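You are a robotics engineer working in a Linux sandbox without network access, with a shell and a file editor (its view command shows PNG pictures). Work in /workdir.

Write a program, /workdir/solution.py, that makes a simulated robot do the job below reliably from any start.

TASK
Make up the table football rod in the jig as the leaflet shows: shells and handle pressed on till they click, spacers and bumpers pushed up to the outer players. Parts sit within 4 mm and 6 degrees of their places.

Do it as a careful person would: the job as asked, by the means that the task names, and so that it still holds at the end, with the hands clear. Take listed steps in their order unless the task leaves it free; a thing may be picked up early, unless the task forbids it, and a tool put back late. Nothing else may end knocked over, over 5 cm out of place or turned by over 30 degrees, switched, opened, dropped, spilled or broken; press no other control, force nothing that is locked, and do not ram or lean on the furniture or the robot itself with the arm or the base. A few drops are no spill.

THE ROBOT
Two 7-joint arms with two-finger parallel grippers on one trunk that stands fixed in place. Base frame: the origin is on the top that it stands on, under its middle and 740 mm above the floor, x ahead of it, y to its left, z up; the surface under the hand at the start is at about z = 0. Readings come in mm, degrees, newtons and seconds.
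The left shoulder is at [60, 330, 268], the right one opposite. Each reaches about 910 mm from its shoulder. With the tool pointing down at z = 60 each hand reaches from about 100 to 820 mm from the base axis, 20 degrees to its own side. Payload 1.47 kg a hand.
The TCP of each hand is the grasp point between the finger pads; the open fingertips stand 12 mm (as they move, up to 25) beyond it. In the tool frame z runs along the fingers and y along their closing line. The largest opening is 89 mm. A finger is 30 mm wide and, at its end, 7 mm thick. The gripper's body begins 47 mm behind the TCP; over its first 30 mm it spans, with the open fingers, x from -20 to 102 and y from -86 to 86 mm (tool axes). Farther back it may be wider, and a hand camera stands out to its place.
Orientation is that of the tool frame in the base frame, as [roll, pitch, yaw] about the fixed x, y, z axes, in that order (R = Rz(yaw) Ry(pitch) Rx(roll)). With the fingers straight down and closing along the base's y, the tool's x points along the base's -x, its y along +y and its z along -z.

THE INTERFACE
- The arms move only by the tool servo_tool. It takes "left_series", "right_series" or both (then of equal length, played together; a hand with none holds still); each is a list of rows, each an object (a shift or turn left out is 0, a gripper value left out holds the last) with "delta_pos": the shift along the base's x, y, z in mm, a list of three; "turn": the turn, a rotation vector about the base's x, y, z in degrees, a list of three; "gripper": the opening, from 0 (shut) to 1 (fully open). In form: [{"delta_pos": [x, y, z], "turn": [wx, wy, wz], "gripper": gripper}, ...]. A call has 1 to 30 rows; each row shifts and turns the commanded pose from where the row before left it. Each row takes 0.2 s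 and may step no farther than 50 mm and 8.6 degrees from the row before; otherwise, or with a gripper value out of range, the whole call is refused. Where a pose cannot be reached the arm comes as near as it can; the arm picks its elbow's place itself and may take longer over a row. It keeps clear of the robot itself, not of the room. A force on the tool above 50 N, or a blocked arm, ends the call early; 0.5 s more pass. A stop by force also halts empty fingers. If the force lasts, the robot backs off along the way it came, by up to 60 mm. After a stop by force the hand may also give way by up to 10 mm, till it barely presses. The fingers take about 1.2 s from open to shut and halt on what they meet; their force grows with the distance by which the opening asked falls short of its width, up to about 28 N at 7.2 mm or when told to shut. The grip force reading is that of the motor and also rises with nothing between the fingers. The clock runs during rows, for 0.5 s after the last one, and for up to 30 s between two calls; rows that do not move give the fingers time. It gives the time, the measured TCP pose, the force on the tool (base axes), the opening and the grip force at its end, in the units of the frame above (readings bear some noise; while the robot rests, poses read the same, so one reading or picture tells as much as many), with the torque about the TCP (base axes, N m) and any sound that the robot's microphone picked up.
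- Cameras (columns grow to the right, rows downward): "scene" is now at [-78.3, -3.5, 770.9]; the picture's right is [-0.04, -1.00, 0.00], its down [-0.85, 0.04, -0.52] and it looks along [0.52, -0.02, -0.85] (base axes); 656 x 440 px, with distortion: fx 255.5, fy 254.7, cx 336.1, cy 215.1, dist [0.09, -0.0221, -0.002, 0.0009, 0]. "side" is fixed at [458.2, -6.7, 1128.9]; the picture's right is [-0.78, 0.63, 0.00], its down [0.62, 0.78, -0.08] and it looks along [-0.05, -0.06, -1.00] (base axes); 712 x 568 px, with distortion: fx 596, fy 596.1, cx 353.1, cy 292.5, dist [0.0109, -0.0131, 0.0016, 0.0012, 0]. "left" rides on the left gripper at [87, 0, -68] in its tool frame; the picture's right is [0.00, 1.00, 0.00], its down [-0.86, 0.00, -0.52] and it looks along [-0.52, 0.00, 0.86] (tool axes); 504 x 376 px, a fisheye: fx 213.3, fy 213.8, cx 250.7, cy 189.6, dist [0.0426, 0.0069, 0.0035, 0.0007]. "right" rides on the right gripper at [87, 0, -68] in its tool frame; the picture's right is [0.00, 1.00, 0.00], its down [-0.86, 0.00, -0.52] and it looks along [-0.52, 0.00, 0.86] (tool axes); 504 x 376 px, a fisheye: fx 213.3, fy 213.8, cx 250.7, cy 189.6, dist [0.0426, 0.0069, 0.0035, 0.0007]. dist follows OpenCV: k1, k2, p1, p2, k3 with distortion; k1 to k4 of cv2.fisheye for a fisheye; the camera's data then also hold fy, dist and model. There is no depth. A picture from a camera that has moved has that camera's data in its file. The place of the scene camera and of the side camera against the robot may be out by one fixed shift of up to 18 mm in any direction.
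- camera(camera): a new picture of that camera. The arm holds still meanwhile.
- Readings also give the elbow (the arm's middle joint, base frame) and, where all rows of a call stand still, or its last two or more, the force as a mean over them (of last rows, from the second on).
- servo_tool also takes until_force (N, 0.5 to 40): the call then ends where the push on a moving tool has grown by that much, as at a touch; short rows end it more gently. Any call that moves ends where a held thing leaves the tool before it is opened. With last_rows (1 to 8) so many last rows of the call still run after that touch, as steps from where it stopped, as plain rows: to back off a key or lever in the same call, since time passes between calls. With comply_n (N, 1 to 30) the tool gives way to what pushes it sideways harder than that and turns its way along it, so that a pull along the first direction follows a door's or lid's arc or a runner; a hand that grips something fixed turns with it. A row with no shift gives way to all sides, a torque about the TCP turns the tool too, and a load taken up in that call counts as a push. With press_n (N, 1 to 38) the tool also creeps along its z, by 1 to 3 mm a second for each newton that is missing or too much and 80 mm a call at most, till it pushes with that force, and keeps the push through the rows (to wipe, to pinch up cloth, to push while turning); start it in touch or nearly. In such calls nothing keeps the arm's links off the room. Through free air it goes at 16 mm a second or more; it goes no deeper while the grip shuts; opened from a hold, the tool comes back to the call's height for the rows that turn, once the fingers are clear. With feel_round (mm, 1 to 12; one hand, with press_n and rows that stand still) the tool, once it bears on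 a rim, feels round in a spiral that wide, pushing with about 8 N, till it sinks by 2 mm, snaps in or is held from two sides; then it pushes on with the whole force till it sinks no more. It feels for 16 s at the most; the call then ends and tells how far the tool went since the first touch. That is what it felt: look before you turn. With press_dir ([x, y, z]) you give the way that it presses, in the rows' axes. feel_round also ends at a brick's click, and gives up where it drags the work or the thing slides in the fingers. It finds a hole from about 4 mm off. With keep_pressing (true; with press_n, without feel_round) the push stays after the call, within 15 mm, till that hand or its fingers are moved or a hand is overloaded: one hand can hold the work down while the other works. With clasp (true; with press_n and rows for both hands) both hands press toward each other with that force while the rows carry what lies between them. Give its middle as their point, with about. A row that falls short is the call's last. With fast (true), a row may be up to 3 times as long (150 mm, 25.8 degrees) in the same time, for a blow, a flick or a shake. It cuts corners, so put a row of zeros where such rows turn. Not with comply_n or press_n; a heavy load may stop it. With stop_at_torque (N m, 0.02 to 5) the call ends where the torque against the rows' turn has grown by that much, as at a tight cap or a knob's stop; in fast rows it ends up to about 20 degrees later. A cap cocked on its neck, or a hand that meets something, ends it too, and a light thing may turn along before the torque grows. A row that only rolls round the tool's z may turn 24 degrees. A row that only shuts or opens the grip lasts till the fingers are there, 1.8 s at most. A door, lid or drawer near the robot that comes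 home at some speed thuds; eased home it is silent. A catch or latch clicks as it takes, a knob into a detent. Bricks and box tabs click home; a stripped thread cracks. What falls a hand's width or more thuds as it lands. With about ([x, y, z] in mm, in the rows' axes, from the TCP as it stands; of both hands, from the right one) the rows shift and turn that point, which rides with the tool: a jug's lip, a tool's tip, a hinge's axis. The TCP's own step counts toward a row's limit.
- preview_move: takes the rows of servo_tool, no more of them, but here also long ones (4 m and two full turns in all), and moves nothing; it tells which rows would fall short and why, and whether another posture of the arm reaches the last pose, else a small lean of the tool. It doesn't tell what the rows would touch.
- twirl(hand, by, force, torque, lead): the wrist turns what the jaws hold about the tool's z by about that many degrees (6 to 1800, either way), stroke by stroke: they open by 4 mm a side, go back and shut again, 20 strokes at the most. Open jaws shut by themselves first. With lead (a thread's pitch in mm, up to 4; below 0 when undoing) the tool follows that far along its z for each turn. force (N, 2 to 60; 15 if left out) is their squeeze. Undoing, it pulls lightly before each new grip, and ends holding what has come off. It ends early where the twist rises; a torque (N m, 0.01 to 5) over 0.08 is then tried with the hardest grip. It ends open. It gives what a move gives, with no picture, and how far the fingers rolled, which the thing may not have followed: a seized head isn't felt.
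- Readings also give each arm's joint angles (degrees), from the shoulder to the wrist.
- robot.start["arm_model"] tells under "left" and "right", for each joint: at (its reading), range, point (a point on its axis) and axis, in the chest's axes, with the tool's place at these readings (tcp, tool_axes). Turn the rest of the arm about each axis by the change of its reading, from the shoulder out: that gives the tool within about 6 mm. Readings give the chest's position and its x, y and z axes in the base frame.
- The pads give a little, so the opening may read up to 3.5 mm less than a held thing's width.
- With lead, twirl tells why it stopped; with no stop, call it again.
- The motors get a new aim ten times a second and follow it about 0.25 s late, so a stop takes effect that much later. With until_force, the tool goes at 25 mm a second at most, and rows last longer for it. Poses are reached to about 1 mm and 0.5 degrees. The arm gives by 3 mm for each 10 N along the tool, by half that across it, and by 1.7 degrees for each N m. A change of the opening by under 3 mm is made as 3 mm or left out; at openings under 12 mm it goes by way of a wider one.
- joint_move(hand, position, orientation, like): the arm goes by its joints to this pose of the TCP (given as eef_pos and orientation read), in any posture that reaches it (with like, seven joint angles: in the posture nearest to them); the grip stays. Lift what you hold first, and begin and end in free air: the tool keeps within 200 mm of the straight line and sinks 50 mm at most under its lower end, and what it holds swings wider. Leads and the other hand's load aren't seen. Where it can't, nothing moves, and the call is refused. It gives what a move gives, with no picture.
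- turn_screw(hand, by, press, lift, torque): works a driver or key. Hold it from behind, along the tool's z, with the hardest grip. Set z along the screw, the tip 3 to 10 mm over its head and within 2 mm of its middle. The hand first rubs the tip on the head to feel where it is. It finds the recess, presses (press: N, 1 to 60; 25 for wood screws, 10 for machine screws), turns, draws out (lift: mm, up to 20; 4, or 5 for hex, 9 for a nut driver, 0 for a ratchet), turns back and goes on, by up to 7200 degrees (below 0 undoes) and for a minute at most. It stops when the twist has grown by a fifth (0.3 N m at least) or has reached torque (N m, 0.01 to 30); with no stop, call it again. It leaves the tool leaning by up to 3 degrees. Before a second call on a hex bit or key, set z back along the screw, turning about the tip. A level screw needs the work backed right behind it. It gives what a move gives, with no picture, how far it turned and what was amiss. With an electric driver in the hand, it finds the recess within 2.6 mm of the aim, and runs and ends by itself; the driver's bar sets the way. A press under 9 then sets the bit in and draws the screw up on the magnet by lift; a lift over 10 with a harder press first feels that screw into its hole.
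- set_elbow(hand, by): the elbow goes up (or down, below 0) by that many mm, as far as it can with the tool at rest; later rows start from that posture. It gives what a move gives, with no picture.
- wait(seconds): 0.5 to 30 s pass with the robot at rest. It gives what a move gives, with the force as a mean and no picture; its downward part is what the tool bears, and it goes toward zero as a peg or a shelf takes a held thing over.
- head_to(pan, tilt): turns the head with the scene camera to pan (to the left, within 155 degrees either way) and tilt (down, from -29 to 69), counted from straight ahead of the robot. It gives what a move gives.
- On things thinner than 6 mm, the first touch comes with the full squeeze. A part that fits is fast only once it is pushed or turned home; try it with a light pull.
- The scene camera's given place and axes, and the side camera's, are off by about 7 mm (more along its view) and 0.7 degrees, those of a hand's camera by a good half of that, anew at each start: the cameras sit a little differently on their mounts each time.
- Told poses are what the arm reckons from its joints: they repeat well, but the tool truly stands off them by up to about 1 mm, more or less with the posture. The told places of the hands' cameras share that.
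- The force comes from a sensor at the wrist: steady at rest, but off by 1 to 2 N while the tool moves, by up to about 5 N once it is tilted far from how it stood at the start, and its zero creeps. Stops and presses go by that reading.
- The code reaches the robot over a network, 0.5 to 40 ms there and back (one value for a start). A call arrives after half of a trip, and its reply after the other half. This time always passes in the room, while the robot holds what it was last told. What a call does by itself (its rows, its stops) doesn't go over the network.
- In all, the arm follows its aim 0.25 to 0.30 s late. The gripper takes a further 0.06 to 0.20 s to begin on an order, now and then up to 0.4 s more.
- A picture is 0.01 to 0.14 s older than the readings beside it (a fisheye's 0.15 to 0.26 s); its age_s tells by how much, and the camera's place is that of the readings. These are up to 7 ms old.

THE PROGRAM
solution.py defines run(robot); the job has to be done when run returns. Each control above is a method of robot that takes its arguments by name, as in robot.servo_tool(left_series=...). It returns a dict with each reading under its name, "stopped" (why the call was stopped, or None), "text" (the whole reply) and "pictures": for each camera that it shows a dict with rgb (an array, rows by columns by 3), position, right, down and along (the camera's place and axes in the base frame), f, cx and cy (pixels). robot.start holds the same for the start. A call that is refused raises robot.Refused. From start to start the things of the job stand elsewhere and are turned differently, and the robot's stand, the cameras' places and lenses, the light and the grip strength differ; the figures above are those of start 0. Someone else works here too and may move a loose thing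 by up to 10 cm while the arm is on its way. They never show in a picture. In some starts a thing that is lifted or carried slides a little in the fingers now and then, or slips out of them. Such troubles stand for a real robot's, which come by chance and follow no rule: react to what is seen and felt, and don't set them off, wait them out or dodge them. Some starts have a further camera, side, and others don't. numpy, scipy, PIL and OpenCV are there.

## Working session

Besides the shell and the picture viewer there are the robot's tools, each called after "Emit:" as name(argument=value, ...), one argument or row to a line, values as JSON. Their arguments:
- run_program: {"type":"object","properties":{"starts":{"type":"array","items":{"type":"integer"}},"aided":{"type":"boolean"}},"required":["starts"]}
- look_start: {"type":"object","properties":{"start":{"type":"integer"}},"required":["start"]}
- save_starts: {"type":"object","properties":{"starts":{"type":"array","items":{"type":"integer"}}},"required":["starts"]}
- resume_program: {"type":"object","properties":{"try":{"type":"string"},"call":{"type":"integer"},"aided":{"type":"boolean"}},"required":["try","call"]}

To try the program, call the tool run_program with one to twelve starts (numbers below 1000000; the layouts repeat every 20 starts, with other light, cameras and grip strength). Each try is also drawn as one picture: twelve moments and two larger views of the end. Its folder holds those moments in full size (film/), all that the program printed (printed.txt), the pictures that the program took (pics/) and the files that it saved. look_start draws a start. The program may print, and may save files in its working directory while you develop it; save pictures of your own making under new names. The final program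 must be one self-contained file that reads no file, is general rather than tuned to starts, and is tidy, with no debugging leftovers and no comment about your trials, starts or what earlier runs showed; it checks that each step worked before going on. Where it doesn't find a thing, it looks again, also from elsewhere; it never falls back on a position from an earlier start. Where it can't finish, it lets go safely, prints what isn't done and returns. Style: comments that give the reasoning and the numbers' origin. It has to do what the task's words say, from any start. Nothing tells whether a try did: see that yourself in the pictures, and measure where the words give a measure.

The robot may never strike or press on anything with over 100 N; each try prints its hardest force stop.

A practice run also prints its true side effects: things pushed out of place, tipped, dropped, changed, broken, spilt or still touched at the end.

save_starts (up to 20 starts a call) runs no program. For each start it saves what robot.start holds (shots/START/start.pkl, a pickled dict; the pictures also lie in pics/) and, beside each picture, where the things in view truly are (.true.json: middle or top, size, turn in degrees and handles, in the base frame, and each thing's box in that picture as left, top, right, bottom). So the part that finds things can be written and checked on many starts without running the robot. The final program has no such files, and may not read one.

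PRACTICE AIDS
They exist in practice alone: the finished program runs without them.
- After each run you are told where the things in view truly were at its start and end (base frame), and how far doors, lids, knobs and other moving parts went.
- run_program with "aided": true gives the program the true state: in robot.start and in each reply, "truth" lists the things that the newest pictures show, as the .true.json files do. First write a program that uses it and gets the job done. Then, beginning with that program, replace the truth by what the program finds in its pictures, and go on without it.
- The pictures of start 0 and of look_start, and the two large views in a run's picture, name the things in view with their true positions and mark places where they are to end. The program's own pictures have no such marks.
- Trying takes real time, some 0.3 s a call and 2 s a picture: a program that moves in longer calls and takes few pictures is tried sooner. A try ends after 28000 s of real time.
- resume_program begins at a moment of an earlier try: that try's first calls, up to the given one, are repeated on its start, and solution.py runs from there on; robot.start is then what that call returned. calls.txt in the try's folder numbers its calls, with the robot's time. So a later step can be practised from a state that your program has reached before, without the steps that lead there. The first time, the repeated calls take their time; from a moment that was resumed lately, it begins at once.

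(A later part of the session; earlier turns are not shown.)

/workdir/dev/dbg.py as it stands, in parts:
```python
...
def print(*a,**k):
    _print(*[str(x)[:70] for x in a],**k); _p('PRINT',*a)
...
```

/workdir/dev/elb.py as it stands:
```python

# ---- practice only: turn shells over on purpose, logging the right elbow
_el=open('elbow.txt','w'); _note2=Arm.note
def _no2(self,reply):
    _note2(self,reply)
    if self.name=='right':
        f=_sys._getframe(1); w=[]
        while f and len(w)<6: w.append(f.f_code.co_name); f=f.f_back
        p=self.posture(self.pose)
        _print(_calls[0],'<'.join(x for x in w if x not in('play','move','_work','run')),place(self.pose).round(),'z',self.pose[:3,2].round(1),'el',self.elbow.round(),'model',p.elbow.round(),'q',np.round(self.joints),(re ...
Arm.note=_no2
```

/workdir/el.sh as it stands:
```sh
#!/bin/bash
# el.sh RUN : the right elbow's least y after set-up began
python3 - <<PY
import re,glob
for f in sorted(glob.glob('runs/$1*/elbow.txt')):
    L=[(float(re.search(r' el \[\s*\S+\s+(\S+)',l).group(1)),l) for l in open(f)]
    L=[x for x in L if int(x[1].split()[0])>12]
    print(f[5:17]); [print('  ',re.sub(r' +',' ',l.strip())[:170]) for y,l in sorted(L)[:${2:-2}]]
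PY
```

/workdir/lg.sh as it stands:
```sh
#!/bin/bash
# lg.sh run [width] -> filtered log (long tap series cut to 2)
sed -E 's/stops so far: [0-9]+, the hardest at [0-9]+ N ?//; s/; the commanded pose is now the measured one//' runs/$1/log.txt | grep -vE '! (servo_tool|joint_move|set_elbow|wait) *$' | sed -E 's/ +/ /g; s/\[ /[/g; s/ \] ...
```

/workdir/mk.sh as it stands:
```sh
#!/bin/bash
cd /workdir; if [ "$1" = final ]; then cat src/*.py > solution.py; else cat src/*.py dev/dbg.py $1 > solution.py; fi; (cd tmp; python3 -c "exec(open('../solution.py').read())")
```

```bash
cd /workdir && sed -n 44,300p src/f_job.py
```

```text
class Job:
    def __init__(self, robot):
        self.bench = Bench()
        self.hints = []         # parts that are unaccounted for, where they were last known to be
        self.put_aside = []     # parts that have been laid where they are easier to take
        self.short = {}         # by step: how far a sleeve on the rod may still be from its seat
        self.latest = STEPS[0]  # the step whose part was brought last
        self.snapped = set()    # the steps whose click has been heard
        self.done = set()       # the steps that have passed their check
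        self.arms = [Arm(robot, name, self.hear_snap) for name in ("left", "right")]

    def hear_snap(self):
        if self.latest.model in (FRONT, HANDLE):
            self.snapped.add(self.latest)

    # Getting about

    def travel(self, arm, goal):
        """Take a hand to a pose. Beside a wall it goes in stages, to keep the elbow in check."""
        if not near(arm.pose, goal, 20, 10):
            poses, step = self.bench.route(arm, goal)[:-1], 35 if arm.load else 45
            passed, room = 0, self.bench.elbow_room
            while passed < len(poses) and room(arm.shoulder) < 250:
                stage = max(1, int(room(arm.elbow) / 30))       # it goes up to 30 mm for each pose
                with suppress(FellShort):
                    arm.move(*poses[passed:passed + stage], step=step)
                passed += stage
                if room(arm.elbow) < 45:
                    arm.raise_elbow(room, 20)
            arm.move(*poses[passed:] or poses[-1:], step=step)
            arm.raise_elbow(room)
        if not near(arm.pose, goal, 1.5, 1):
            arm.move(goal)

    def rise(self, arm, height):
        """Lift a hand. One that is cornered by the robot itself first edges aside into the open."""
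        enough = min(5, *self.bench.rooms(arm, arm.aim))
        for length, heading in [(0, 0), *product((15, 40), range(0, 360, 45))]:
            aside = shift(carry(turn(heading * Z), length * X)) @ arm.aim
            high = shift(max(0, height - aside[2, 3]) * Z) @ aside
            if min(self.bench.rooms(arm, aside)) >= enough and arm.reaches([aside, high]):
                return arm.move(aside, high)
        raise FellShort(f"the {arm.name} hand is cornered")

    def other(self, arm):
        return self.arms[arm.side > 0]

    def lower_first(self):
        return sorted(self.arms, key=lambda arm: arm.pose[2, 3])

    def park(self, arm):
        """High up and off to the arm's own side, as far as the top reaches."""
        x, y = 400, arm.shoulder[1]
        if self.bench.jig is not None:
            x, y, _ = carry(self.bench.jig, [250, 510 * arm.side, 0])
        goal = tool_pose([x, arm.side * np.clip(arm.side * y, 330, 620), 330], 0)
        try:
            self.travel(arm, goal)
        except FellShort:       # the joints may find a way where the tool's straight one is barred
            self.rise(arm, SWING_HEIGHT)
            arm.play(arm.rows_through([shift((330 - arm.aim[2, 3]) * Z) @ arm.aim], 30))
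            arm.swing(goal)

    def use(self, arm):
        """Give an arm the bench to itself."""
        self.park(self.other(arm))
        return arm

    def hover(self, arm, tool, height=28):
        arm.stance = tool
        self.travel(arm, shift(height * upward(tool)) @ tool)

    def descend(self, arm, tool):
        """From hovering, come down by feel."""
        up = upward(tool)
        if not near(arm.aim, shift(28 * up) @ tool, 0.3, 0.3):
            arm.move(shift(28 * up) @ tool)
        if arm.feel(place(tool) - place(arm.aim), 8, 4) and not near(arm.pose, tool, 2.5, 2):
            raise Trouble(f"the {arm.name} hand met something on its way down")

    def withdraw(self, arm):
        arm.load = None
        if arm.grips_something():
            arm.grip(arm.opening + JAW_ROOM)
        arm.move(shift(35 * upward(arm.aim)) @ arm.aim, step=12)
        arm.stance = None

    def feasible(self, plans, run_in=0 * X):
        """The first of the plans whose poses the robot itself says it can reach, or None.

        How near it lets a hand come to a column depends on how wide the jaws then stand. The poses
        are asked for 1.5 mm nearer to the columns, to leave room for corrections.
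        """
        verdicts = {}

        def reachable(arm, hold, pose, way):
            key, tool = (arm, id(hold), id(pose)), pose @ hold.tool
            if key not in verdicts:
                self.use(arm).grip(hold.width + hold.room)
                tool = shift(-1.5 * unit(off_column(place(tool)))) @ tool
                poses = arm.route(shift(35 * upward(tool) - way) @ tool, TRAVEL_HEIGHT, 0)
                verdicts[key] = arm.reaches(poses[-2::-3][::-1] + poses[-1:] + [
                    shift(-share * way) @ tool for share in (1, 0.75, 0.5, 0.25)] + [
                    shift(-hold.short * unit(way)) @ tool])
            return verdicts[key]

        for plan in plans:
            stages = [(plan.source, 0 * X), (plan.target, run_in)]
            if len(verdicts) < 60 and all(reachable(plan.arm, plan.hold, pose, way)
                                          for pose, way in stages if pose is not None):
                self.use(plan.arm).grip(plan.hold.width + plan.hold.room)
                return plan
        return None

    # Looking

    def look_from(self, arm, poses):
        self.use(arm)
        views = []
        for pose in poses:
            with suppress(FellShort):       # a picture from where the hand got to will do
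                self.hover(arm, pose, 0)
            arm.grip(FULLY_OPEN)
            views.append(arm.look())
        arm.stance = None
        return views

    def sweep(self, x, asides):
        """For each arm, views from above the leaflet's height, at distances aside of the middle."""
        middle = 0 if self.bench.jig is None else carry(self.bench.jig, TOP[0].middle)[1]
        return {arm: self.look_from(arm, [
            tool_pose([x, middle + arm.side * y, 280], -90 * arm.side, 15 if y < 400 else 5)
            for y in asides]) for arm in self.lower_first()}

    def close_views(self, pose, count):
        return self.look_from(*self.bench.viewpoints(self.lower_first(), place(pose), count))

    def find_jig(self, x):
        """Draw the hands in and find the jig from above.

        Nearer to the robot than x = 380, an elbow would swing out sideways.
        """
        self.bench.jig = None
        for arm in sorted(self.arms, key=lambda arm: -arm.side * arm.pose[1, 3]):
            arm.move(shift([400, 280 * arm.side, 300] - place(arm.aim)) @ arm.aim)
            arm.raise_elbow(self.bench.elbow_room)
        first = self.sweep(x, (250, 30))
        found = Survey(sum(first.values(), [])).find(JIG, 0, range(-24, 25, 3), 1)
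        if not found or found[0][1] < LIKE_ENOUGH:
            raise Trouble("the jig is not to be seen")
        self.bench.jig = found[0][0]
        return first

    def set_up(self, x):
        """Find the jig, calibrate each camera on its screws, and find what is laid out."""
        first = self.find_jig(x)
        wide = self.sweep(x, (0, 250, 500))
        self.bench.find_fixtures(sum(wide.values(), []))
        for arm in self.lower_first():
            middle = bearing(place(self.bench.jig) - arm.shoulder) / 2
            # Twists tell the camera's offset from the jig's, heights tell its tilt from both.
            close = self.look_from(arm, [
                tool_pose(carry(self.bench.jig, [x - 380, y, z]), middle + twist, pitch)
                for twist, y, z, pitch in ((-75, 0, 150, 0), (-75, -40, 80, 0), (0, 0, 190, -15),
                                           (0, 0, 100, 0), (75, 40, 80, 0), (75, 0, 150, 0))])
            arm.mount, arm.jig = calibrate(first[arm] + wide[arm] + close, self.bench.jig)
            self.bench.jig = arm.jig
        for part, score in self.bench.sightings(sum(wide.values(), [])):
            # From afar it can't be told which way round the handle lies.
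            if score > LIKE_ENOUGH and self.bench.missing(part.model):
                (self.hints if part.model is HANDLE else self.bench.loose).append(part)

    def study(self, hint):
        """Look closely at where a missing part may be."""
        model = next(filter(self.bench.missing, (hint.model, *akin(hint.model))), None)
        spot = shift(MARKS[HANDLE].spot[0] if model is HANDLE else 0 * X)
        views = self.close_views(hint.pose @ spot, 3) if model else []
        # The stand's model takes in free room; nothing on the stand looks like a shell.
        known = [t for t in self.bench.things() if not (t.model is STAND and model in SHELLS)]
        if model in SHELLS and not self.bench.on_jig(hint):     # it may lie under the rod
            for view, rod in product(views, [t for t in known if t.model is ROD]):
                view.mask(ROD.solids, rod.pose)
        part = make_out(model, hint.pose, views, known) if len(views) > 1 else None
        if part and self.bench.missing(part.model):
            self.bench.loose.append(self.bench.settled(part))

    def find_missing(self):
        """Look where missing parts last were, then all over, then all over from elsewhere."""
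        while self.hints:
            self.study(self.hints.pop())
        for x, asides in ((400, (0, 250, 500)), (330, (0, 130)), (520, (120, 380))):
            if any(map(self.bench.missing, COUNT)):
                for hint, score in self.bench.sightings(sum(self.sweep(x, asides).values(), [])):
                    if score > 0.52:        # a fallen part shows only half of its patches
                        self.study(hint)
        for model in filter(self.bench.missing, COUNT):
            raise Trouble(f"a {model.name} is not to be found")

    def lose(self, part):
        self.bench.forget(part)
        self.hints.append(part)

    def see_load(self, arm):
        """Allow for a slide in the jaws, where it is more than the camera's own error."""
        model, held = arm.load
        if model in HELD:
            pose, share = fit(model, arm.pose @ held, [arm.look()], HELD[model], (12, 8, 5, 3, 3))
            seen = inv(arm.pose) @ pose
            if share > 0.55 and not near(seen, held, 1.2 if model in SHELLS else 2.5, 2):
                arm.load = Thing(model, seen)
            if model in SHELLS and (share < 0.4 or not near(seen, held, 12, 15)):
                raise Trouble(f"the {model.name} has slid too far in the jaws")

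    def inspect(self, step):
        """A placed shell's or the rod's pose in the frame of its seat; None if it is not seated.

        Two views may show that it is, but it takes a second look from four sides to say no.
        """
        doubt, play, enough = SEATED, 2.5, 0.4
        if step.model is ROD:           # only its collars show, and they are half hidden
            doubt, play, enough = SEATED * [1, 1, 1, 0, 0.1, 0.1], 4.5, 0.25
        for count in (2, 4):
            views = self.close_views(self.bench.placed[step].pose, count)
            if len(views) < 2:
                raise Trouble(f"no camera can get near {step.name}")
            seat = self.lower_first()[0].jig @ step.seat        # as the arm that looked has it
            pose, share = fit(step.model, seat, views, doubt, (10, 6, 3, 3))
            if share > enough and near(pose, seat, play, 3.5):
                return inv(seat) @ pose
        return None

    # Taking and putting down

    def seize(self, arm, part, hold):
        """Shut the jaws, and make sure by their opening that they have the part."""
        try:
            arm.grip(0)
            if not hold.width - 5.5 < arm.opening < hold.width + 4.5:   # the pads give by 3.5 mm
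                raise Trouble(f"the jaws shut to {arm.opening} mm, not on the {part.model.name}")
        except Trouble:
            arm.grip(max(arm.opening, hold.width) + hold.room)
            raise
        # The jaws centre it.
        off = carry(inv(arm.pose), place(part.pose @ hold.tool))[1]
        arm.load = Thing(part.model, shift(-off * Y) @ inv(arm.pose) @ part.pose)

    def take(self, plan):
        """Look once more from just above a part, grip it and lift it."""
        arm, hold = plan.arm, plan.hold
        self.hover(arm, plan.source @ hold.tool, 40)
        seen = locate(plan.part, arm.look())
        self.lose(plan.part)            # until it is safe in the jaws
        if seen is None:
            raise Trouble(f"a {plan.part.model.name} does not lie where it did")
        pose = seen @ inv(plan.part.pose) @ plan.source
```

```bash
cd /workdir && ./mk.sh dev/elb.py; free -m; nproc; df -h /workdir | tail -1
```

```text
               total        used        free      shared  buff/cache   available
Mem:            3984         389        3301          13         536        3595
Swap:              0           0           0
2
/dev/vda        252G  9.8G   72G  13% /
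```

Emit:
run_program(
  starts=[321,341,335,336,337,323,325,330],
)

```text
start 321: the program ran to its end; ended at 1120 s after 615 calls; force stops 0; side effects: none; picture: runs/046_start321/film.png
truly, at the start (base frame, mm): player back shell middle [492.0, 222.0, 10.0], turned -104.0 degrees; player back shell middle [415.0, 314.0, 10.0], turned 52.0 degrees; player back shell middle [132.0, 165.0, 10.0], turned -58.0 degrees; steel rod middle [319.0, -124.0, 30.0], turned -2.0 degrees; nylon spacer middle [422.0, 81.0, 22.0], turned 86.0 degrees; rubber bumper middle [418.0, 26.0, 25.0], turned 86.0 degrees; nylon spacer middle [401.0, -194.0, 22.0], turned 86.0 degrees; rubber bumper middle [397.0, -248.0, 25.0], turned 86.0 degrees; player front shell middle [292.0, -335.0, 7.0], turned 97.0 degrees; player front shell middle [479.0, -464.0, 7.0], turned 106.0 degrees; player front shell middle [237.0, -629.0, 7.0], turned 4.0 degrees; rod handle middle [409.0, -86.0, 27.0], turned -94.0 degrees; grooved batten middle [409.0, -84.0, 6.0], turned -94.0 degrees; leaflet middle [587.0, -130.0, 133.0], turned -88.0 degrees; rod rest middle [320.0, -122.0, 16.0], turned -92.0 degrees
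truly, at the end (base frame, mm): player back shell middle [191.0, -239.0, 34.0], turned -90.0 degrees; player back shell middle [190.0, 59.0, 34.0], turned -90.0 degrees; player back shell middle [190.0, -89.0, 34.0], turned -90.0 degrees; steel rod middle [205.0, -122.0, 38.0], turned 0.0 degrees; nylon spacer middle [206.0, 82.0, 37.0], turned 0.0 degrees; rubber bumper middle [206.0, 101.0, 37.0], turned 0.0 degrees; nylon spacer middle [205.0, -261.0, 37.0], turned 180.0 degrees; rubber bumper middle [205.0, -280.0, 37.0], turned 180.0 degrees; player front shell middle [190.0, 59.0, 45.0], turned -90.0 degrees; player front shell middle [191.0, -239.0, 45.0], turned -90.0 degrees; player front shell middle [190.0, -89.0, 45.0], turned -90.0 degrees; rod handle middle [205.0, -392.0, 38.0], turned 180.0 degrees
Setback: stopped in row 5 (left hand): the held thing left the tool; t
Setback: stopped in row 3 (right hand): the held thing left the tool; 
Setback: stopped in row 5 (right hand): the held thing left the tool; 
Setback: stopped in row 9 (right hand): the held thing left the tool; 
The rod is made up.

start 341: the program ran to its end; ended at 1097 s after 607 calls; force stops 0; side effects: none; picture: runs/046_start341/film.png
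truly, at the start (base frame, mm): player back shell middle [492.0, 222.0, 10.0], turned -104.0 degrees; player back shell middle [415.0, 314.0, 10.0], turned 52.0 degrees; player back shell middle [132.0, 165.0, 10.0], turned -58.0 degrees; steel rod middle [319.0, -124.0, 30.0], turned -2.0 degrees; nylon spacer middle [422.0, 81.0, 22.0], turned 86.0 degrees; rubber bumper middle [418.0, 26.0, 25.0], turned 86.0 degrees; nylon spacer middle [401.0, -194.0, 22.0], turned 86.0 degrees; rubber bumper middle [397.0, -248.0, 25.0], turned 86.0 degrees; player front shell middle [292.0, -335.0, 7.0], turned 97.0 degrees; player front shell middle [479.0, -464.0, 7.0], turned 106.0 degrees; player front shell middle [237.0, -629.0, 7.0], turned 4.0 degrees; rod handle middle [409.0, -86.0, 27.0], turned -94.0 degrees; grooved batten middle [409.0, -84.0, 6.0], turned -94.0 degrees; leaflet middle [587.0, -130.0, 133.0], turned -88.0 degrees; rod rest middle [320.0, -122.0, 16.0], turned -92.0 degrees
truly, at the end (base frame, mm): player back shell middle [190.0, -239.0, 34.0], turned -90.0 degrees; player back shell middle [190.0, -89.0, 34.0], turned -90.0 degrees; player back shell middle [190.0, 59.0, 34.0], turned -90.0 degrees; steel rod middle [205.0, -123.0, 38.0], turned 0.0 degrees; nylon spacer middle [205.0, 82.0, 37.0], turned -180.0 degrees; rubber bumper middle [205.0, 101.0, 37.0], turned 180.0 degrees; nylon spacer middle [205.0, -261.0, 37.0], turned -180.0 degrees; rubber bumper middle [205.0, -280.0, 37.0], turned -180.0 degrees; player front shell middle [190.0, 59.0, 45.0], turned -90.0 degrees; player front shell middle [190.0, -239.0, 45.0], turned -90.0 degrees; player front shell middle [190.0, -89.0, 45.0], turned -90.0 degrees; rod handle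 middle [205.0, -393.0, 38.0], turned -180.0 degrees
Setback: a back shell does not lie where it did.
The rod is made up.

start 335: the program ran to its end; ended at 1222 s after 684 calls; force stops 0; side effects: none; picture: runs/046_start335/film.png
truly, at the start (base frame, mm): player back shell middle [361.0, 347.0, 10.0], turned 42.0 degrees; player back shell middle [351.0, 143.0, 10.0], turned 55.0 degrees; player back shell middle [259.0, 414.0, 10.0], turned 15.0 degrees; steel rod middle [245.0, -68.0, 30.0], turned 0.0 degrees; nylon spacer middle [324.0, -9.0, 22.0], turned 90.0 degrees; rubber bumper middle [323.0, -64.0, 25.0], turned 90.0 degrees; nylon spacer middle [321.0, -284.0, 22.0], turned 90.0 degrees; rubber bumper middle [321.0, -339.0, 25.0], turned 90.0 degrees; player front shell middle [196.0, -340.0, 7.0], turned -31.0 degrees; player front shell middle [476.0, -490.0, 7.0], turned 28.0 degrees; player front shell middle [152.0, -479.0, 7.0], turned 35.0 degrees; rod handle middle [322.0, -176.0, 27.0], turned -90.0 degrees; leaflet middle [535.0, -97.0, 133.0], turned -88.0 degrees; rod rest middle [246.0, -65.0, 16.0], turned -90.0 degrees; grooved batten middle [322.0, -174.0, 6.0], turned -90.0 degrees
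truly, at the end (base frame, mm): player back shell middle [140.0, -40.0, 34.0], turned -90.0 degrees; player back shell middle [141.0, -189.0, 34.0], turned -90.0 degrees; player back shell middle [140.0, 109.0, 34.0], turned -90.0 degrees; steel rod middle [155.0, -71.0, 38.0], turned 0.0 degrees; nylon spacer middle [155.0, 132.0, 37.0], turned -180.0 degrees; rubber bumper middle [155.0, 151.0, 37.0], turned 180.0 degrees; nylon spacer middle [156.0, -211.0, 37.0], turned -180.0 degrees; rubber bumper middle [156.0, -230.0, 37.0], turned -180.0 degrees; player front shell middle [141.0, -189.0, 45.0], turned -90.0 degrees; player front shell middle [140.0, -40.0, 45.0], turned -90.0 degrees; player front shell middle [140.0, 109.0, 45.0], turned -90.0 degrees; rod handle middle [156.0, -342.0, 38.0], turned -180.0 degrees
Setback: stopped in row 9 (left hand): the held thing left the tool; t
Setback: a back shell does not lie where it did.
Setback: stopped in row 6 (right hand): the held thing left the tool; 
Setback: the right front shell does not drop into its seat.
The rod is made up.

start 336: the program ran to its end; ended at 1289 s after 715 calls; force stops 0; side effects: none; picture: runs/046_start336/film.png
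truly, at the start (base frame, mm): player back shell middle [394.0, 198.0, 10.0], turned 26.0 degrees; player back shell middle [208.0, 387.0, 10.0], turned 157.0 degrees; player back shell middle [235.0, 242.0, 10.0], turned -96.0 degrees; steel rod middle [273.0, -109.0, 30.0], turned 3.0 degrees; nylon spacer middle [342.0, 42.0, 22.0], turned 94.0 degrees; rubber bumper middle [346.0, -13.0, 25.0], turned 94.0 degrees; nylon spacer middle [361.0, -233.0, 22.0], turned 94.0 degrees; rubber bumper middle [365.0, -288.0, 25.0], turned 94.0 degrees; player front shell middle [274.0, -396.0, 7.0], turned 55.0 degrees; player front shell middle [435.0, -424.0, 7.0], turned 55.0 degrees; player front shell middle [390.0, -592.0, 7.0], turned -151.0 degrees; rod handle middle [353.0, -125.0, 27.0], turned -86.0 degrees; leaflet middle [529.0, -124.0, 133.0], turned -92.0 degrees; grooved batten middle [353.0, -123.0, 6.0], turned -86.0 degrees; rod rest middle [273.0, -106.0, 16.0], turned -87.0 degrees
truly, at the end (base frame, mm): player back shell middle [140.0, -40.0, 34.0], turned -90.0 degrees; player back shell middle [141.0, -189.0, 34.0], turned -90.0 degrees; player back shell middle [140.0, 109.0, 34.0], turned -90.0 degrees; steel rod middle [155.0, -71.0, 38.0], turned 0.0 degrees; nylon spacer middle [154.0, 132.0, 37.0], turned -180.0 degrees; rubber bumper middle [154.0, 151.0, 37.0], turned 0.0 degrees; nylon spacer middle [156.0, -211.0, 37.0], turned -180.0 degrees; rubber bumper middle [156.0, -230.0, 37.0], turned -180.0 degrees; player front shell middle [139.0, 109.0, 45.0], turned -90.0 degrees; player front shell middle [140.0, -40.0, 45.0], turned -90.0 degrees; player front shell middle [140.0, -189.0, 45.0], turned -90.0 degrees; rod handle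 middle [156.0, -341.0, 38.0], turned -180.0 degrees
Setback: a back shell does not lie where it did.
Setback: the right hand fell short of its aim.
The rod is made up.

start 337: the program ran to its end; ended at 1091 s after 666 calls; force stops 0; side effects: none; picture: runs/046_start337/film.png
truly, at the start (base frame, mm): player back shell middle [152.0, 583.0, 10.0], turned 112.0 degrees; player back shell middle [263.0, 477.0, 10.0], turned -164.0 degrees; player back shell middle [407.0, 533.0, 10.0], turned 84.0 degrees; steel rod middle [374.0, 133.0, 30.0], turned -2.0 degrees; nylon spacer middle [456.0, 349.0, 22.0], turned 90.0 degrees; rubber bumper middle [457.0, 294.0, 25.0], turned 90.0 degrees; nylon spacer middle [458.0, 74.0, 22.0], turned 90.0 degrees; rubber bumper middle [458.0, 19.0, 25.0], turned 90.0 degrees; player front shell middle [344.0, -393.0, 7.0], turned 65.0 degrees; player front shell middle [397.0, -185.0, 7.0], turned 12.0 degrees; player front shell middle [224.0, -236.0, 7.0], turned -140.0 degrees; rod handle middle [457.0, 182.0, 27.0], turned -90.0 degrees; rod rest middle [374.0, 136.0, 16.0], turned -92.0 degrees; leaflet middle [630.0, 161.0, 133.0], turned -84.0 degrees; grooved batten middle [457.0, 184.0, 6.0], turned -90.0 degrees
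truly, at the end (base frame, mm): player back shell middle [240.0, 211.0, 34.0], turned -90.0 degrees; player back shell middle [240.0, 359.0, 34.0], turned -90.0 degrees; player back shell middle [240.0, 61.0, 34.0], turned -90.0 degrees; steel rod middle [255.0, 178.0, 38.0], turned 0.0 degrees; nylon spacer middle [255.0, 382.0, 37.0], turned 180.0 degrees; rubber bumper middle [255.0, 401.0, 37.0], turned 180.0 degrees; nylon spacer middle [255.0, 39.0, 37.0], turned -180.0 degrees; rubber bumper middle [255.0, 20.0, 37.0], turned 180.0 degrees; player front shell middle [240.0, 61.0, 45.0], turned -90.0 degrees; player front shell middle [240.0, 211.0, 45.0], turned -90.0 degrees; player front shell middle [240.0, 359.0, 45.0], turned -90.0 degrees; rod handle middle [256.0, -92.0, 38.0], turned 180.0 degrees
The rod is made up.

start 323: the program ran to its end; ended at 945 s after 524 calls; force stops 0; side effects: none; picture: runs/046_start323/film.png
truly, at the start (base frame, mm): player back shell middle [495.0, 298.0, 10.0], turned -178.0 degrees; player back shell middle [346.0, 311.0, 10.0], turned 141.0 degrees; player back shell middle [219.0, 237.0, 10.0], turned 119.0 degrees; steel rod middle [385.0, -33.0, 30.0], turned -1.0 degrees; nylon spacer middle [507.0, 163.0, 22.0], turned 80.0 degrees; rubber bumper middle [498.0, 109.0, 25.0], turned 80.0 degrees; nylon spacer middle [461.0, -108.0, 22.0], turned 80.0 degrees; rubber bumper middle [452.0, -162.0, 25.0], turned 80.0 degrees; player front shell middle [337.0, -269.0, 7.0], turned 14.0 degrees; player front shell middle [221.0, -355.0, 7.0], turned 61.0 degrees; player front shell middle [528.0, -372.0, 7.0], turned -171.0 degrees; rod handle middle [479.0, -2.0, 27.0],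 turned -100.0 degrees; rod rest middle [385.0, -31.0, 16.0], turned -91.0 degrees; grooved batten middle [480.0, 0.0, 6.0], turned -100.0 degrees; leaflet middle [650.0, -1.0, 133.0], turned -89.0 degrees
truly, at the end (base frame, mm): player back shell middle [240.0, -139.0, 34.0], turned -90.0 degrees; player back shell middle [241.0, 159.0, 34.0], turned -90.0 degrees; player back shell middle [241.0, 11.0, 34.0], turned -90.0 degrees; steel rod middle [255.0, -23.0, 38.0], turned 0.0 degrees; nylon spacer middle [256.0, 182.0, 37.0], turned 180.0 degrees; rubber bumper middle [256.0, 201.0, 37.0], turned 180.0 degrees; nylon spacer middle [255.0, -161.0, 37.0], turned 180.0 degrees; rubber bumper middle [254.0, -180.0, 37.0], turned 180.0 degrees; player front shell middle [240.0, -139.0, 45.0], turned -90.0 degrees; player front shell middle [241.0, 11.0, 45.0], turned -90.0 degrees; player front shell middle [241.0, 159.0, 45.0], turned -90.0 degrees; rod handle middle [254.0, -293.0, 38.0], turned 180.0 degrees
The rod is made up.

start 325: the program ran to its end; ended at 1024 s after 562 calls; force stops 0; side effects: none; picture: runs/046_start325/film.png
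truly, at the start (base frame, mm): player back shell middle [161.0, 148.0, 10.0], turned -96.0 degrees; player back shell middle [251.0, 360.0, 10.0], turned 51.0 degrees; player back shell middle [290.0, 237.0, 10.0], turned -59.0 degrees; steel rod middle [327.0, -111.0, 30.0], turned 1.0 degrees; nylon spacer middle [391.0, 102.0, 22.0], turned 95.0 degrees; rubber bumper middle [396.0, 47.0, 25.0], turned 95.0 degrees; nylon spacer middle [415.0, -172.0, 22.0], turned 95.0 degrees; rubber bumper middle [420.0, -227.0, 25.0], turned 95.0 degrees; player front shell middle [311.0, -362.0, 7.0], turned -144.0 degrees; player front shell middle [446.0, -503.0, 7.0], turned 146.0 degrees; player front shell middle [223.0, -525.0, 7.0], turned 61.0 degrees; rod handle middle [406.0, -64.0, 27.0], turned -85.0 degrees; leaflet middle [558.0, -157.0, 133.0], turned -89.0 degrees; grooved batten middle [405.0, -62.0, 6.0], turned -85.0 degrees; rod rest middle [328.0, -109.0, 16.0], turned -89.0 degrees
truly, at the end (base frame, mm): player back shell middle [191.0, -89.0, 34.0], turned -90.0 degrees; player back shell middle [190.0, -239.0, 34.0], turned -90.0 degrees; player back shell middle [191.0, 59.0, 34.0], turned -90.0 degrees; steel rod middle [205.0, -122.0, 38.0], turned 0.0 degrees; nylon spacer middle [206.0, 82.0, 37.0], turned 0.0 degrees; rubber bumper middle [206.0, 101.0, 37.0], turned 180.0 degrees; nylon spacer middle [205.0, -261.0, 37.0], turned 180.0 degrees; rubber bumper middle [204.0, -280.0, 37.0], turned 180.0 degrees; player front shell middle [190.0, -239.0, 45.0], turned -90.0 degrees; player front shell middle [190.0, -89.0, 45.0], turned -90.0 degrees; player front shell middle [191.0, 59.0, 45.0], turned -90.0 degrees; rod handle middle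 [204.0, -392.0, 38.0], turned 180.0 degrees
Setback: stopped in row 5 (right hand): the held thing left the tool; 
The rod is made up.

start 330: the program ran to its end; ended at 919 s after 512 calls; force stops 0; side effects: none; picture: runs/046_start330/film.png
truly, at the start (base frame, mm): player back shell middle [202.0, 264.0, 10.0], turned 174.0 degrees; player back shell middle [304.0, 252.0, 10.0], turned -147.0 degrees; player back shell middle [498.0, 135.0, 10.0], turned 75.0 degrees; steel rod middle [333.0, -160.0, 30.0], turned 1.0 degrees; nylon spacer middle [399.0, 18.0, 22.0], turned 92.0 degrees; rubber bumper middle [401.0, -37.0, 25.0], turned 92.0 degrees; nylon spacer middle [408.0, -257.0, 22.0], turned 92.0 degrees; rubber bumper middle [410.0, -312.0, 25.0], turned 92.0 degrees; player front shell middle [275.0, -378.0, 7.0], turned 121.0 degrees; player front shell middle [287.0, -508.0, 7.0], turned -83.0 degrees; player front shell middle [255.0, -653.0, 7.0], turned -121.0 degrees; rod handle middle [405.0, -149.0, 27.0], turned -88.0 degrees; leaflet middle [552.0, -156.0, 133.0], turned -92.0 degrees; grooved batten middle [405.0, -147.0, 6.0], turned -88.0 degrees; rod rest middle [334.0, -157.0, 16.0], turned -89.0 degrees
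truly, at the end (base frame, mm): player back shell middle [190.0, -239.0, 34.0], turned -90.0 degrees; player back shell middle [191.0, 59.0, 34.0], turned -90.0 degrees; player back shell middle [190.0, -89.0, 34.0], turned -90.0 degrees; steel rod middle [205.0, -122.0, 38.0], turned 0.0 degrees; nylon spacer middle [206.0, 82.0, 37.0], turned 180.0 degrees; rubber bumper middle [206.0, 101.0, 37.0], turned 180.0 degrees; nylon spacer middle [204.0, -261.0, 37.0], turned 180.0 degrees; rubber bumper middle [204.0, -280.0, 37.0], turned -180.0 degrees; player front shell middle [191.0, 59.0, 45.0], turned -90.0 degrees; player front shell middle [190.0, -239.0, 45.0], turned -90.0 degrees; player front shell middle [190.0, -89.0, 45.0], turned -90.0 degrees; rod handle middle [203.0, -393.0, 38.0], turned 180.0 degrees
The rod is made up.
```

```bash
cd /workdir && cp -r src src_v2j && ./lg.sh 046_start336 170 | grep -n -B14 -A10 "fell short" | head -70; ./el.sh 046_start337
```

```text
17-c149 fit locate back [34] [1 0 0 0 0.2 0.2] share 0.99 pres 0.80 
18-c149 fit locate back [34] [-0.1 0.5 0 0 0.2 0.8] share 0.99 pres 0.80 
19-c156 fit see_load back [35] [0.9 0.2 1.2 -0.1 -0.4 -0] share 0.79 pres 0.71 
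20-c158 feel lay l [0 0 -16] -> True went [0.2 -0.4 -4.4] at [151.9 -40.9 58.4] F [0.3 0 0] g 32.0
21-c160 feel lay l [0 0 -16] -> True went [-0.9 0 -3.2] at [149.7 -41.5 59.6] F [-0.4 -0.1 0] g 32.0
22-  ...5 c166 feel lay l [0 0 -16] -> True went [-0.7 -0.6 -10.5] at [152 -40.1 52.3] F [-0.1 0 0.2] g 32.0
23-c174 fit inspect back [36, 37] [-0.6 0.5 0.5 0 -0.7 0.4] share 0.92 pres 0.77 
24-c180 TAKE right back cost 23 w 31.6 [234.5 241.2 0] tw -7/0 -> [139.7 109.7 24] tw -0/0
25-c184 fit locate back [38] [1.5 -0.6 -0.1 0 -0.2 0.3] share 0.80 pres 0.70 
26-c184 fit locate back [38] [-0.8 -0.8 -0.1 0 -0.2 1.1] share 0.80 pres 0.71 
27-c191 fit see_load back [39] [0.2 -0.1 0 0 0.1 -0.3] share 0.84 pres 0.61 
28-c193 feel lay r [0 0 -16] -> True went [-0.1 -0.4 -6.6] at [153.2 110.9 56.9] F [-0.1 -0.4 -0.1] g 32.0
29-c195 feel lay r [0 0 -16] -> True went [-0.3 0.8 -6.4] at [152 111.1 57.1] F [0 -0.4 1.3] g 32.0
30-  ...12 c215 feel lay r [0 0 -16] -> True went [0 -0.2 -6.1] at [152.6 110.3 57.3] F [-2.7 -0.7 1.4] g 32.0
31:c216 PRINT Setback: the right hand fell short of its aim.
32-c222 feel lower r [0 0 -30] -> True went [0.2 0.4 -19.5] at [248.8 241.5 32.9] F [-0.1 -0.3 0.6] g 32.0
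33-c238 STUDY back [40, 41, 42] [235.5 242.6 0] -> ba [237 241.1 0.5] up [0 0 1] 
34-c245 fit inspect back [43, 44] [0.2 -0.3 -0.2 -0.1 -0.9 0.2] share 0.83 pres 0.72 
35-c251 fit inspect back [45, 46] [-0.4 0.3 0.6 0 -0.6 0.3] share 0.92 pres 0.78 
36-c255 TAKE right back cost 23 w 31.6 [237 241.1 0] tw 173/0 -> [139.7 109.7 24] tw 180/0
37-c258 fit locate back [47] [1.5 0.2 -0.1 -0.1 -0.2 0.2] share 0.92 pres 0.73 
38-c258 fit locate back [47] [-0.5 0.1 -0.1 -0.1 -0.2 0.3] share 0.92 pres 0.73 
39-c265 fit see_load back [48] [0.8 0.4 -0.7 -0.1 -1.3 -0.3] share 0.88 pres 0.72 
40-c267 feel lay r [0 0 -16] -> True went [0.5 0 -6.1] at [153.7 111.3 57.8] F [0 -0.4 0.3] g 32.0
41-c269 feel lay r [0 0 -16] -> True went [0.1 0.3 -11.6] at [152.3 110.6 52.3] F [0 -0.4 0.8] g 32.0
046_start337
   607 travel<park<use<reachable [ 414. -150. 256.] z [-0. 0. -1.] el [ 57. -376. 562.] model [ 37. -341. 565.] q [ 56. -17. -26. 128. -8. 68. 49.]
   608 raise_elbow<travel<park<use<reachable<<genexpr> [ 413. -150. 256.] z [-0. 0. -1.] el [ 57. -376. 562.] model [ 38. -341. 565.] q [ 56. -17. -26. 128. -8. 68. 49.]
```

```bash
cd /workdir && ./lg.sh 046_start335 170 | grep -n -B16 -A14 "does not drop" | head -70; ls runs/046_start335 | grep -v '^v_'
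```

```text
64-  ...4 c322 feel lay r [0 0 -16] -> True went [0.3 0 -11.5] at [114.3 109 71] F [0.3 0.3 1] g 26.0
65-c331 fit inspect front [62, 63] [-0.6 -1 1.2 -0.1 -1.7 0.5] share 0.87 pres 0.77 
66-c340 feel push l [0 0 -12.5] -> True went [0.8 -0.8 -5.4] at [156.7 108.6 78] F [-0.5 0.2 1.1] g 0.0
67-c344 ! servo_tool heard: snap 31
68-c347 PUSH the left front short 1.1 snapped True tw -45/0 seat-truth 
69-c352 TAKE right front cost 86 w 31.6 [198.8 -340.6 0] tw 61/24 -> [223.6 -344.4 0] tw 45/24
70-c355 fit locate front [64] [1.6 -0.1 -0.3 0 -0.3 -0.1] share 0.92 pres 0.68 
71-c355 fit locate front [64] [-2.3 -0.2 -0.3 0 -0.2 0.5] share 0.92 pres 0.68 
72-c362 feel lower r [0 0 -30] -> True went [0.8 0 -25.1] at [238.3 -330.6 32] F [0.2 -0.3 0.2] g 32.0
73-c367 TAKE right front cost 64 w 25.6 [223.6 -344.4 0] tw 45/24 -> [139.8 -189.9 38] tw -0/24
74-c370 fit locate front [65] [2 0 -0.2 0 -0.4 0] share 0.94 pres 0.77 
75-c370 fit locate front [65] [-0.2 -0.5 -0.2 0 -0.5 1] share 0.94 pres 0.77 
76-c377 fit see_load front [66] [-0.5 0 0.1 0 0.9 -0.2] share 0.70 pres 0.62 
77-c379 feel lay r [0 0 -16] -> True went [0.2 0 -7.5] at [125.5 -189.9 74.3] F [-0.7 -0.7 1.5] g 26.0
78-c381 feel lay r [0 0 -16] -> True went [1 0.6 -5] at [125.3 -190.3 76.8] F [1.3 -0.3 -0.1] g 26.0
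79-  ...13 c403 feel lay r [0 0 -16] -> True went [-0.2 -0.3 -5.7] at [128.1 -189.2 76.1] F [-0.4 -0.1 -0.2] g 26.0
80:c403 PRINT Setback: the right front does not drop into its seat.
81-c409 feel lower r [0 0 -30] -> True went [-0.3 0.5 -23.3] at [214.2 -354.5 33.2] F [0.5 -0.4 -0.2] g 26.0
82-c422 STUDY front [67, 68, 69] [224.7 -344.4 0] -> fr [224.5 -343.9 -0.6] up [0 0 1] 
83-c425 TAKE right front cost 71 w 25.6 [224.5 -343.9 0] tw -135/24 -> [139.8 -189.9 38] tw 180/24
84-c429 fit locate front [70] [-2.2 -0.1 0.1 0 -0.1 0.3] share 0.90 pres 0.75 
85-c429 fit locate front [70] [-0.4 0.1 0 0 -0.1 0.9] share 0.89 pres 0.74 
86-c438 fit see_load front [71] [-0.1 -0.1 -0.1 0 -0.3 -0.2] share 0.92 pres 0.71 
87-c440 feel lay r [0 0 -16] -> True went [-0.3 0.2 -10.4] at [124.9 -189.7 71.8] F [0.1 0.2 0.9] g 26.0
88-c448 fit inspect front [72, 73] [-0.2 -0.1 0.8 0 -2.1 0.4] share 0.78 pres 0.78 
89-c453 feel push r [0 0 -13.6] -> True went [0.1 -0.1 -6.9] at [149.6 -196.3 80.2] F [0.1 0 0.5] g 0.0
90-c456 ! servo_tool heard: snap 24
91-c459 PUSH the right front short 0.7 snapped True tw 45/12 seat-truth 
92-c464 TAKE left spacer cost 51 w 25 [323.5 -8 22.5] tw -91/0 -> [155 132.1 38] tw -90/20
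93-c467 fit locate spacer [74] [-2.7 -0.4 0 0 0 -0.1] share 0.98 pres 0.82 
94-c467 fit locate spacer [74] [0.5 -2.2 0 0 0 -0.1] share 0.98 pres 0.82 
calls.txt
elbow.txt
film
film.png
fits.pkl
jm.txt
log.txt
pics
printed.txt
solution.py
studies.pkl
```

```bash
cd /workdir && cat dev/st.py; grep -E "feel lay|TAKE|see_load|Setback" runs/046_start336/log.txt | sed -n 1,50p | sed -E 's/ +/ /g' | cut -c1-150
```

```text
import glob,re,sys,collections
import numpy as np
L=collections.defaultdict(list)
for f in sorted(sum([glob.glob('../runs/%s/log.txt'%g) for g in sys.argv[1:]],[])):
    o=[];cur=None
    for l in open(f):
        m=re.search(r'TAKE (\w)\w+ (\w\w).* w ([\d.]+) .*tw (\S+)$',l)
        if m: cur=[m[1]+m[2]+(':'+m[4] if m[2] in('sp','bu','ha') and m[3] in ('12.0','26.0') else ''),0]; o.append(cur)
        if re.search('feel (thread|lay)',l): cur[1]+=1
        m=re.search(r'fit locate (\w+).*share ([\d.]+).*err \[(.*)\]',l)
        if m: L[m[1]].append((float(m[2]),round(float(np.linalg.norm(np.array(m[3].split(),float)[:2])),1),f[8:-8]+' '+l.split()[0]))
    print(f[8:-8],*['%s=%d'%tuple(x) for x in o if x[1]>(2 if 'bu' in x[0] else 1)])
for k,v in L.items(): print(k,len(v),'low share',sorted(v)[:4],'\n    big err',sorted(v,key=lambda x:-x[1])[:3])
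c80 138s TAKE left back shell cost 68 w 25.6 [210.6 386.4 0. ] tw 63/24 -> [257.3 378.9 0. ] tw -90/24
c84 146s PRINT Setback: a back shell does not lie where it did.
c100 174s TAKE left back shell cost 177 w 31.6 [188. 442.2 0. ] tw 67/12 -> [223.6 447.8 0. ] tw -90/12
c119 205s TAKE left back shell cost 54 w 31.6 [223.6 447.8 0. ] tw 90/12 -> [ 139.1 -190.3 24. ] tw -0/12
c131 231s fit see_load back shell [31] [-0.6 0.2 0.2 -0.1 0.2 0. ] share 0.75 pres 0.61 
c133 236s feel lay l [ 0. 0. -16.] -> True went [ 0.2 -0.3 -12.3] at [ 155.5 -190.6 54.3] F [-0.1 -0.1 0.4] g 32.0
c144 253s TAKE left back shell cost 25 w 31.6 [395. 197.5 0. ] tw 115/0 -> [139.4 -40.3 24. ] tw -0/0
c156 277s fit see_load back shell [35] [ 0.9 0.2 1.2 -0.1 -0.4 -0. ] share 0.79 pres 0.71 
c158 280s feel lay l [ 0. 0. -16.] -> True went [ 0.2 -0.4 -4.4] at [151.9 -40.9 58.4] F [0.3 0. 0. ] g 32.0
c160 283s feel lay l [ 0. 0. -16.] -> True went [-0.9 0. -3.2] at [149.7 -41.5 59.6] F [-0.4 -0.1 0. ] g 32.0
c162 286s feel lay l [ 0. 0. -16.] -> True went [ 1.6 -0.4 -5. ] at [152.3 -39.9 57.8] F [0.7 0.3 0. ] g 32.0
c164 289s feel lay l [ 0. 0. -16.] -> True went [-0.7 0.5 -4.7] at [151.9 -41. 58.1] F [0.2 0.7 0.5] g 32.0
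c166 294s feel lay l [ 0. 0. -16.] -> True went [ -0.7 -0.6 -10.5] at [152. -40.1 52.3] F [-0.1 0. 0.2] g 32.0
c180 318s TAKE right back shell cost 23 w 31.6 [234.5 241.2 0. ] tw -7/0 -> [139.7 109.7 24. ] tw -0/0
c191 336s fit see_load back shell [39] [ 0.2 -0.1 -0. 0. 0.1 -0.3] share 0.84 pres 0.61 
c193 340s feel lay r [ 0. 0. -16.] -> True went [-0.1 -0.4 -6.6] at [153.2 110.9 56.9] F [-0.1 -0.4 -0.1] g 32.0
c195 343s feel lay r [ 0. 0. -16.] -> True went [-0.3 0.8 -6.4] at [152. 111.1 57.1] F [ 0. -0.4 1.3] g 32.0
c197 345s feel lay r [ 0. 0. -16.] -> True went [ 0.4 -0.5 0.1] at [152.7 111.8 63.6] F [ 0. -0.1 -0.2] g 32.0
c199 348s feel lay r [ 0. 0. -16.] -> True went [-0.8 0.5 0.2] at [153.5 110.8 63.7] F [-1. -0.5 0.8] g 32.0
c201 350s feel lay r [ 0. 0. -16.] -> True went [ 0.1 -0.1 1.6] at [154.4 112.2 65.1] F [-2. 0.3 1.5] g 32.0
c203 353s feel lay r [ 0. 0. -16.] -> True went [ 0.9 -0.1 -6.2] at [152.2 111.2 57.3] F [-0.1 -0.4 0.8] g 32.0
c205 357s feel lay r [ 0. 0. -16.] -> True went [-0.2 0.2 -5. ] at [152.7 111.2 57.4] F [-2.5 -0.6 0.6] g 32.0
c207 359s feel lay r [ 0. 0. -16.] -> True went [-0.6 0.8 -1.3] at [152.7 110.1 62.2] F [-0.5 -0.2 -0.1] g 32.0
c209 362s feel lay r [ 0. 0. -16.] -> True went [ 0.3 -0.3 1. ] at [153.6 113. 64.5] F [-0.2 -0.7 0.8] g 32.0
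c211 364s feel lay r [ 0. 0. -16.] -> True went [ 0.3 0.3 -0.1] at [150.6 110.6 63.4] F [ 1.3 -0.1 0.6] g 32.0
c213 366s feel lay r [ 0. 0. -16.] -> True went [0.3 0. 0.6] at [150.6 112.3 64.1] F [1.1 0.1 0.9] g 32.0
c215 370s feel lay r [ 0. 0. -16.] -> True went [ 0. -0.2 -6.1] at [152.6 110.3 57.3] F [-2.7 -0.7 1.4] g 32.0
c216 371s PRINT Setback: the right hand fell short of its aim.
c255 443s TAKE right back shell cost 23 w 31.6 [237. 241.1 0. ] tw 173/0 -> [139.7 109.7 24. ] tw 180/0
c265 460s fit see_load back shell [48] [ 0.8 0.4 -0.7 -0.1 -1.3 -0.3] share 0.88 pres 0.72 
c267 463s feel lay r [ 0. 0. -16.] -> True went [ 0.5 0. -6.1] at [153.7 111.3 57.8] F [ 0. -0.4 0.3] g 32.0
c269 468s feel lay r [ 0. 0. -16.] -> True went [ 0.1 0.3 -11.6] at [152.3 110.6 52.3] F [ 0. -0.4 0.8] g 32.0
c279 485s TAKE right front shell cost 15 w 25.6 [ 434.9 -423.4 0. ] tw -35/0 -> [ 425.5 -413.3 0. ] tw -90/0
c293 508s TAKE right front shell cost 14 w 25.6 [ 390.3 -591.4 0. ] tw -62/0 -> [ 391.8 -551.1 0. ] tw -45/0
c308 535s TAKE right rod cost 14 w 14 [270.9 -75.7 30. ] tw 93/0 -> [154.4 -40.3 38. ] tw 90/0
c319 556s feel lay r [ 0. 0. -24.] -> True went [ 0.1 0.5 -20.3] at [155.2 -83.5 50. ] F [ 0.5 -0.2 -2.5] g 13.6
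c330 574s TAKE right front shell cost 28 w 25.6 [ 425.5 -413.3 0. ] tw 90/0 -> [139.4 -40.3 38. ] tw -0/0
c341 592s fit see_load front shell [57] [ 0. -0.3 0. 0. 0. 0.4] share 0.81 pres 0.67 
c343 597s feel lay r [ 0. 0. -16.] -> True went [ 0. 0.4 -10.9] at [119. -38.3 67.1] F [-0.1 -0.1 0.2] g 26.0
c370 655s TAKE right front shell cost 28 w 25.6 [ 275.1 -394.8 0. ] tw -35/0 -> [139.7 109.7 38. ] tw 180/0
c380 674s fit see_load front shell [61] [ 1.7 0.3 -0.9 -0.1 -0.8 0.2] share 0.91 pres 0.64 
c382 679s feel lay r [ 0. 0. -16.] -> True went [ 0.1 -0.5 -11.7] at [118.1 110.5 67.5] F [ 0.2 -0.4 0.9] g 26.0
c409 731s TAKE right front shell cost 75 w 25.6 [ 391.8 -551.1 0. ] tw -45/24 -> [ 139.1 -190.3 38. ] tw -0/24
c420 748s fit see_load front shell [65] [-1. -0.2 -1.7 -0. 3.8 -0.1] share 0.84 pres 0.59 
c422 752s feel lay r [ 0. 0. -16.] -> True went [ 0.3 0.4 -10.7] at [ 125.2 -188.2 72.9] F [ 0.1 -0.3 1. ] g 26.0
c445 798s TAKE left spacer cost 50 w 25 [340.4 42.3 22.5] tw -86/0 -> [154.8 131.7 38. ] tw -90/20
c455 814s fit see_load spacer [69] [ 0. 0. 0. -0. 0. -0.] share 0.00 pres 0.02 
c474 849s TAKE right spacer cost 219 w 12.0 [ 360.1 -233.2 22.5] tw 4/0 -> [ 154.1 -212.3 38. ] tw -0/40
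c484 863s fit see_load spacer [71] [-0. 0. 0. -0. 0. -0.] share 0.00 pres 0.01 
c501 906s TAKE right bumper cost 44 w 30 [346.7 -13.2 25. ] tw -86/0 -> [154.8 150.7 38. ] tw -90/20
```

```bash
cd /workdir/dev && python3 st.py '03[18]_*' '04[56]_*' | cut -c1-110 | head -50; python3 - <<'PY'
import glob,re,collections
import numpy as np
n=0;false=collections.Counter();tot=collections.Counter()
for f in sorted(glob.glob('../runs/03[18]_*/log.txt')+glob.glob('../runs/04[56]_*/log.txt')):
    for l in open(f):
        m=re.search(r'feel lay \w \[(.*?)\] -> (\w+) went \[(.*?)\]',l)
        if m:
            w=np.array(m[3].split(),float); tot[f]+=1
            if w[2]>-2.8: false[f]+=1
print(sum(tot.values()),{k[8:-8]:v for k,v in false.items()})
PY
```

```text
031_start100 lba=3
031_start101 lba=4 lbu=3
031_start102 rba=5 rfr=2 lbu=6
031_start103
031_start104 lba=3
031_start105 lsp=2
031_start106 lba=5 lba=7 lba=5
031_start107 lba=3
031_start108 rfr=2 lsp=2
031_start109 lba=5
031_start110 lba=5
031_start111 rba=4 lba=4
038_start112 rfr=4 rbu=7
038_start113
038_start114 rfr=4 rbu=7
038_start115 rbu:-0/50=3 rha=4
038_start116 rbu=8 rbu:-0/40=4 rha=24
038_start117 rfr=2 lbu=9
038_start118 lbu=5
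038_start119
038_start137 rsp=2
038_start157 lbu=6
038_start177
038_start197 lba=13
045_start241
045_start243 lba=5 rbu=7
045_start245 rsp=42 rha=7
045_start246 lba=4 lba=3
045_start257 lba=5 lba=2 lbu=7 rbu=8
045_start277 lba=3 lbu=5
045_start297 lba=2
045_start317 lba=13 lba=3
046_start321 rba=2 lba=4
046_start323 lsp=11
046_start325 rba=3 rha=7
046_start330 lba=2 lbu=4 rbu=7
046_start335 lba=3 rfr=4 rfr=13 rbu:-0/50=3 rha=7
046_start336 lba=5 rba=12 rba=2 rbu=8 rbu:-0/40=28 rha=7
046_start337 lba=2 lba=3 rfr=2
046_start341 lba=4 lba=5 rba=2 rfr=3
419 {'046_start336': 7, '046_start341': 1}
```

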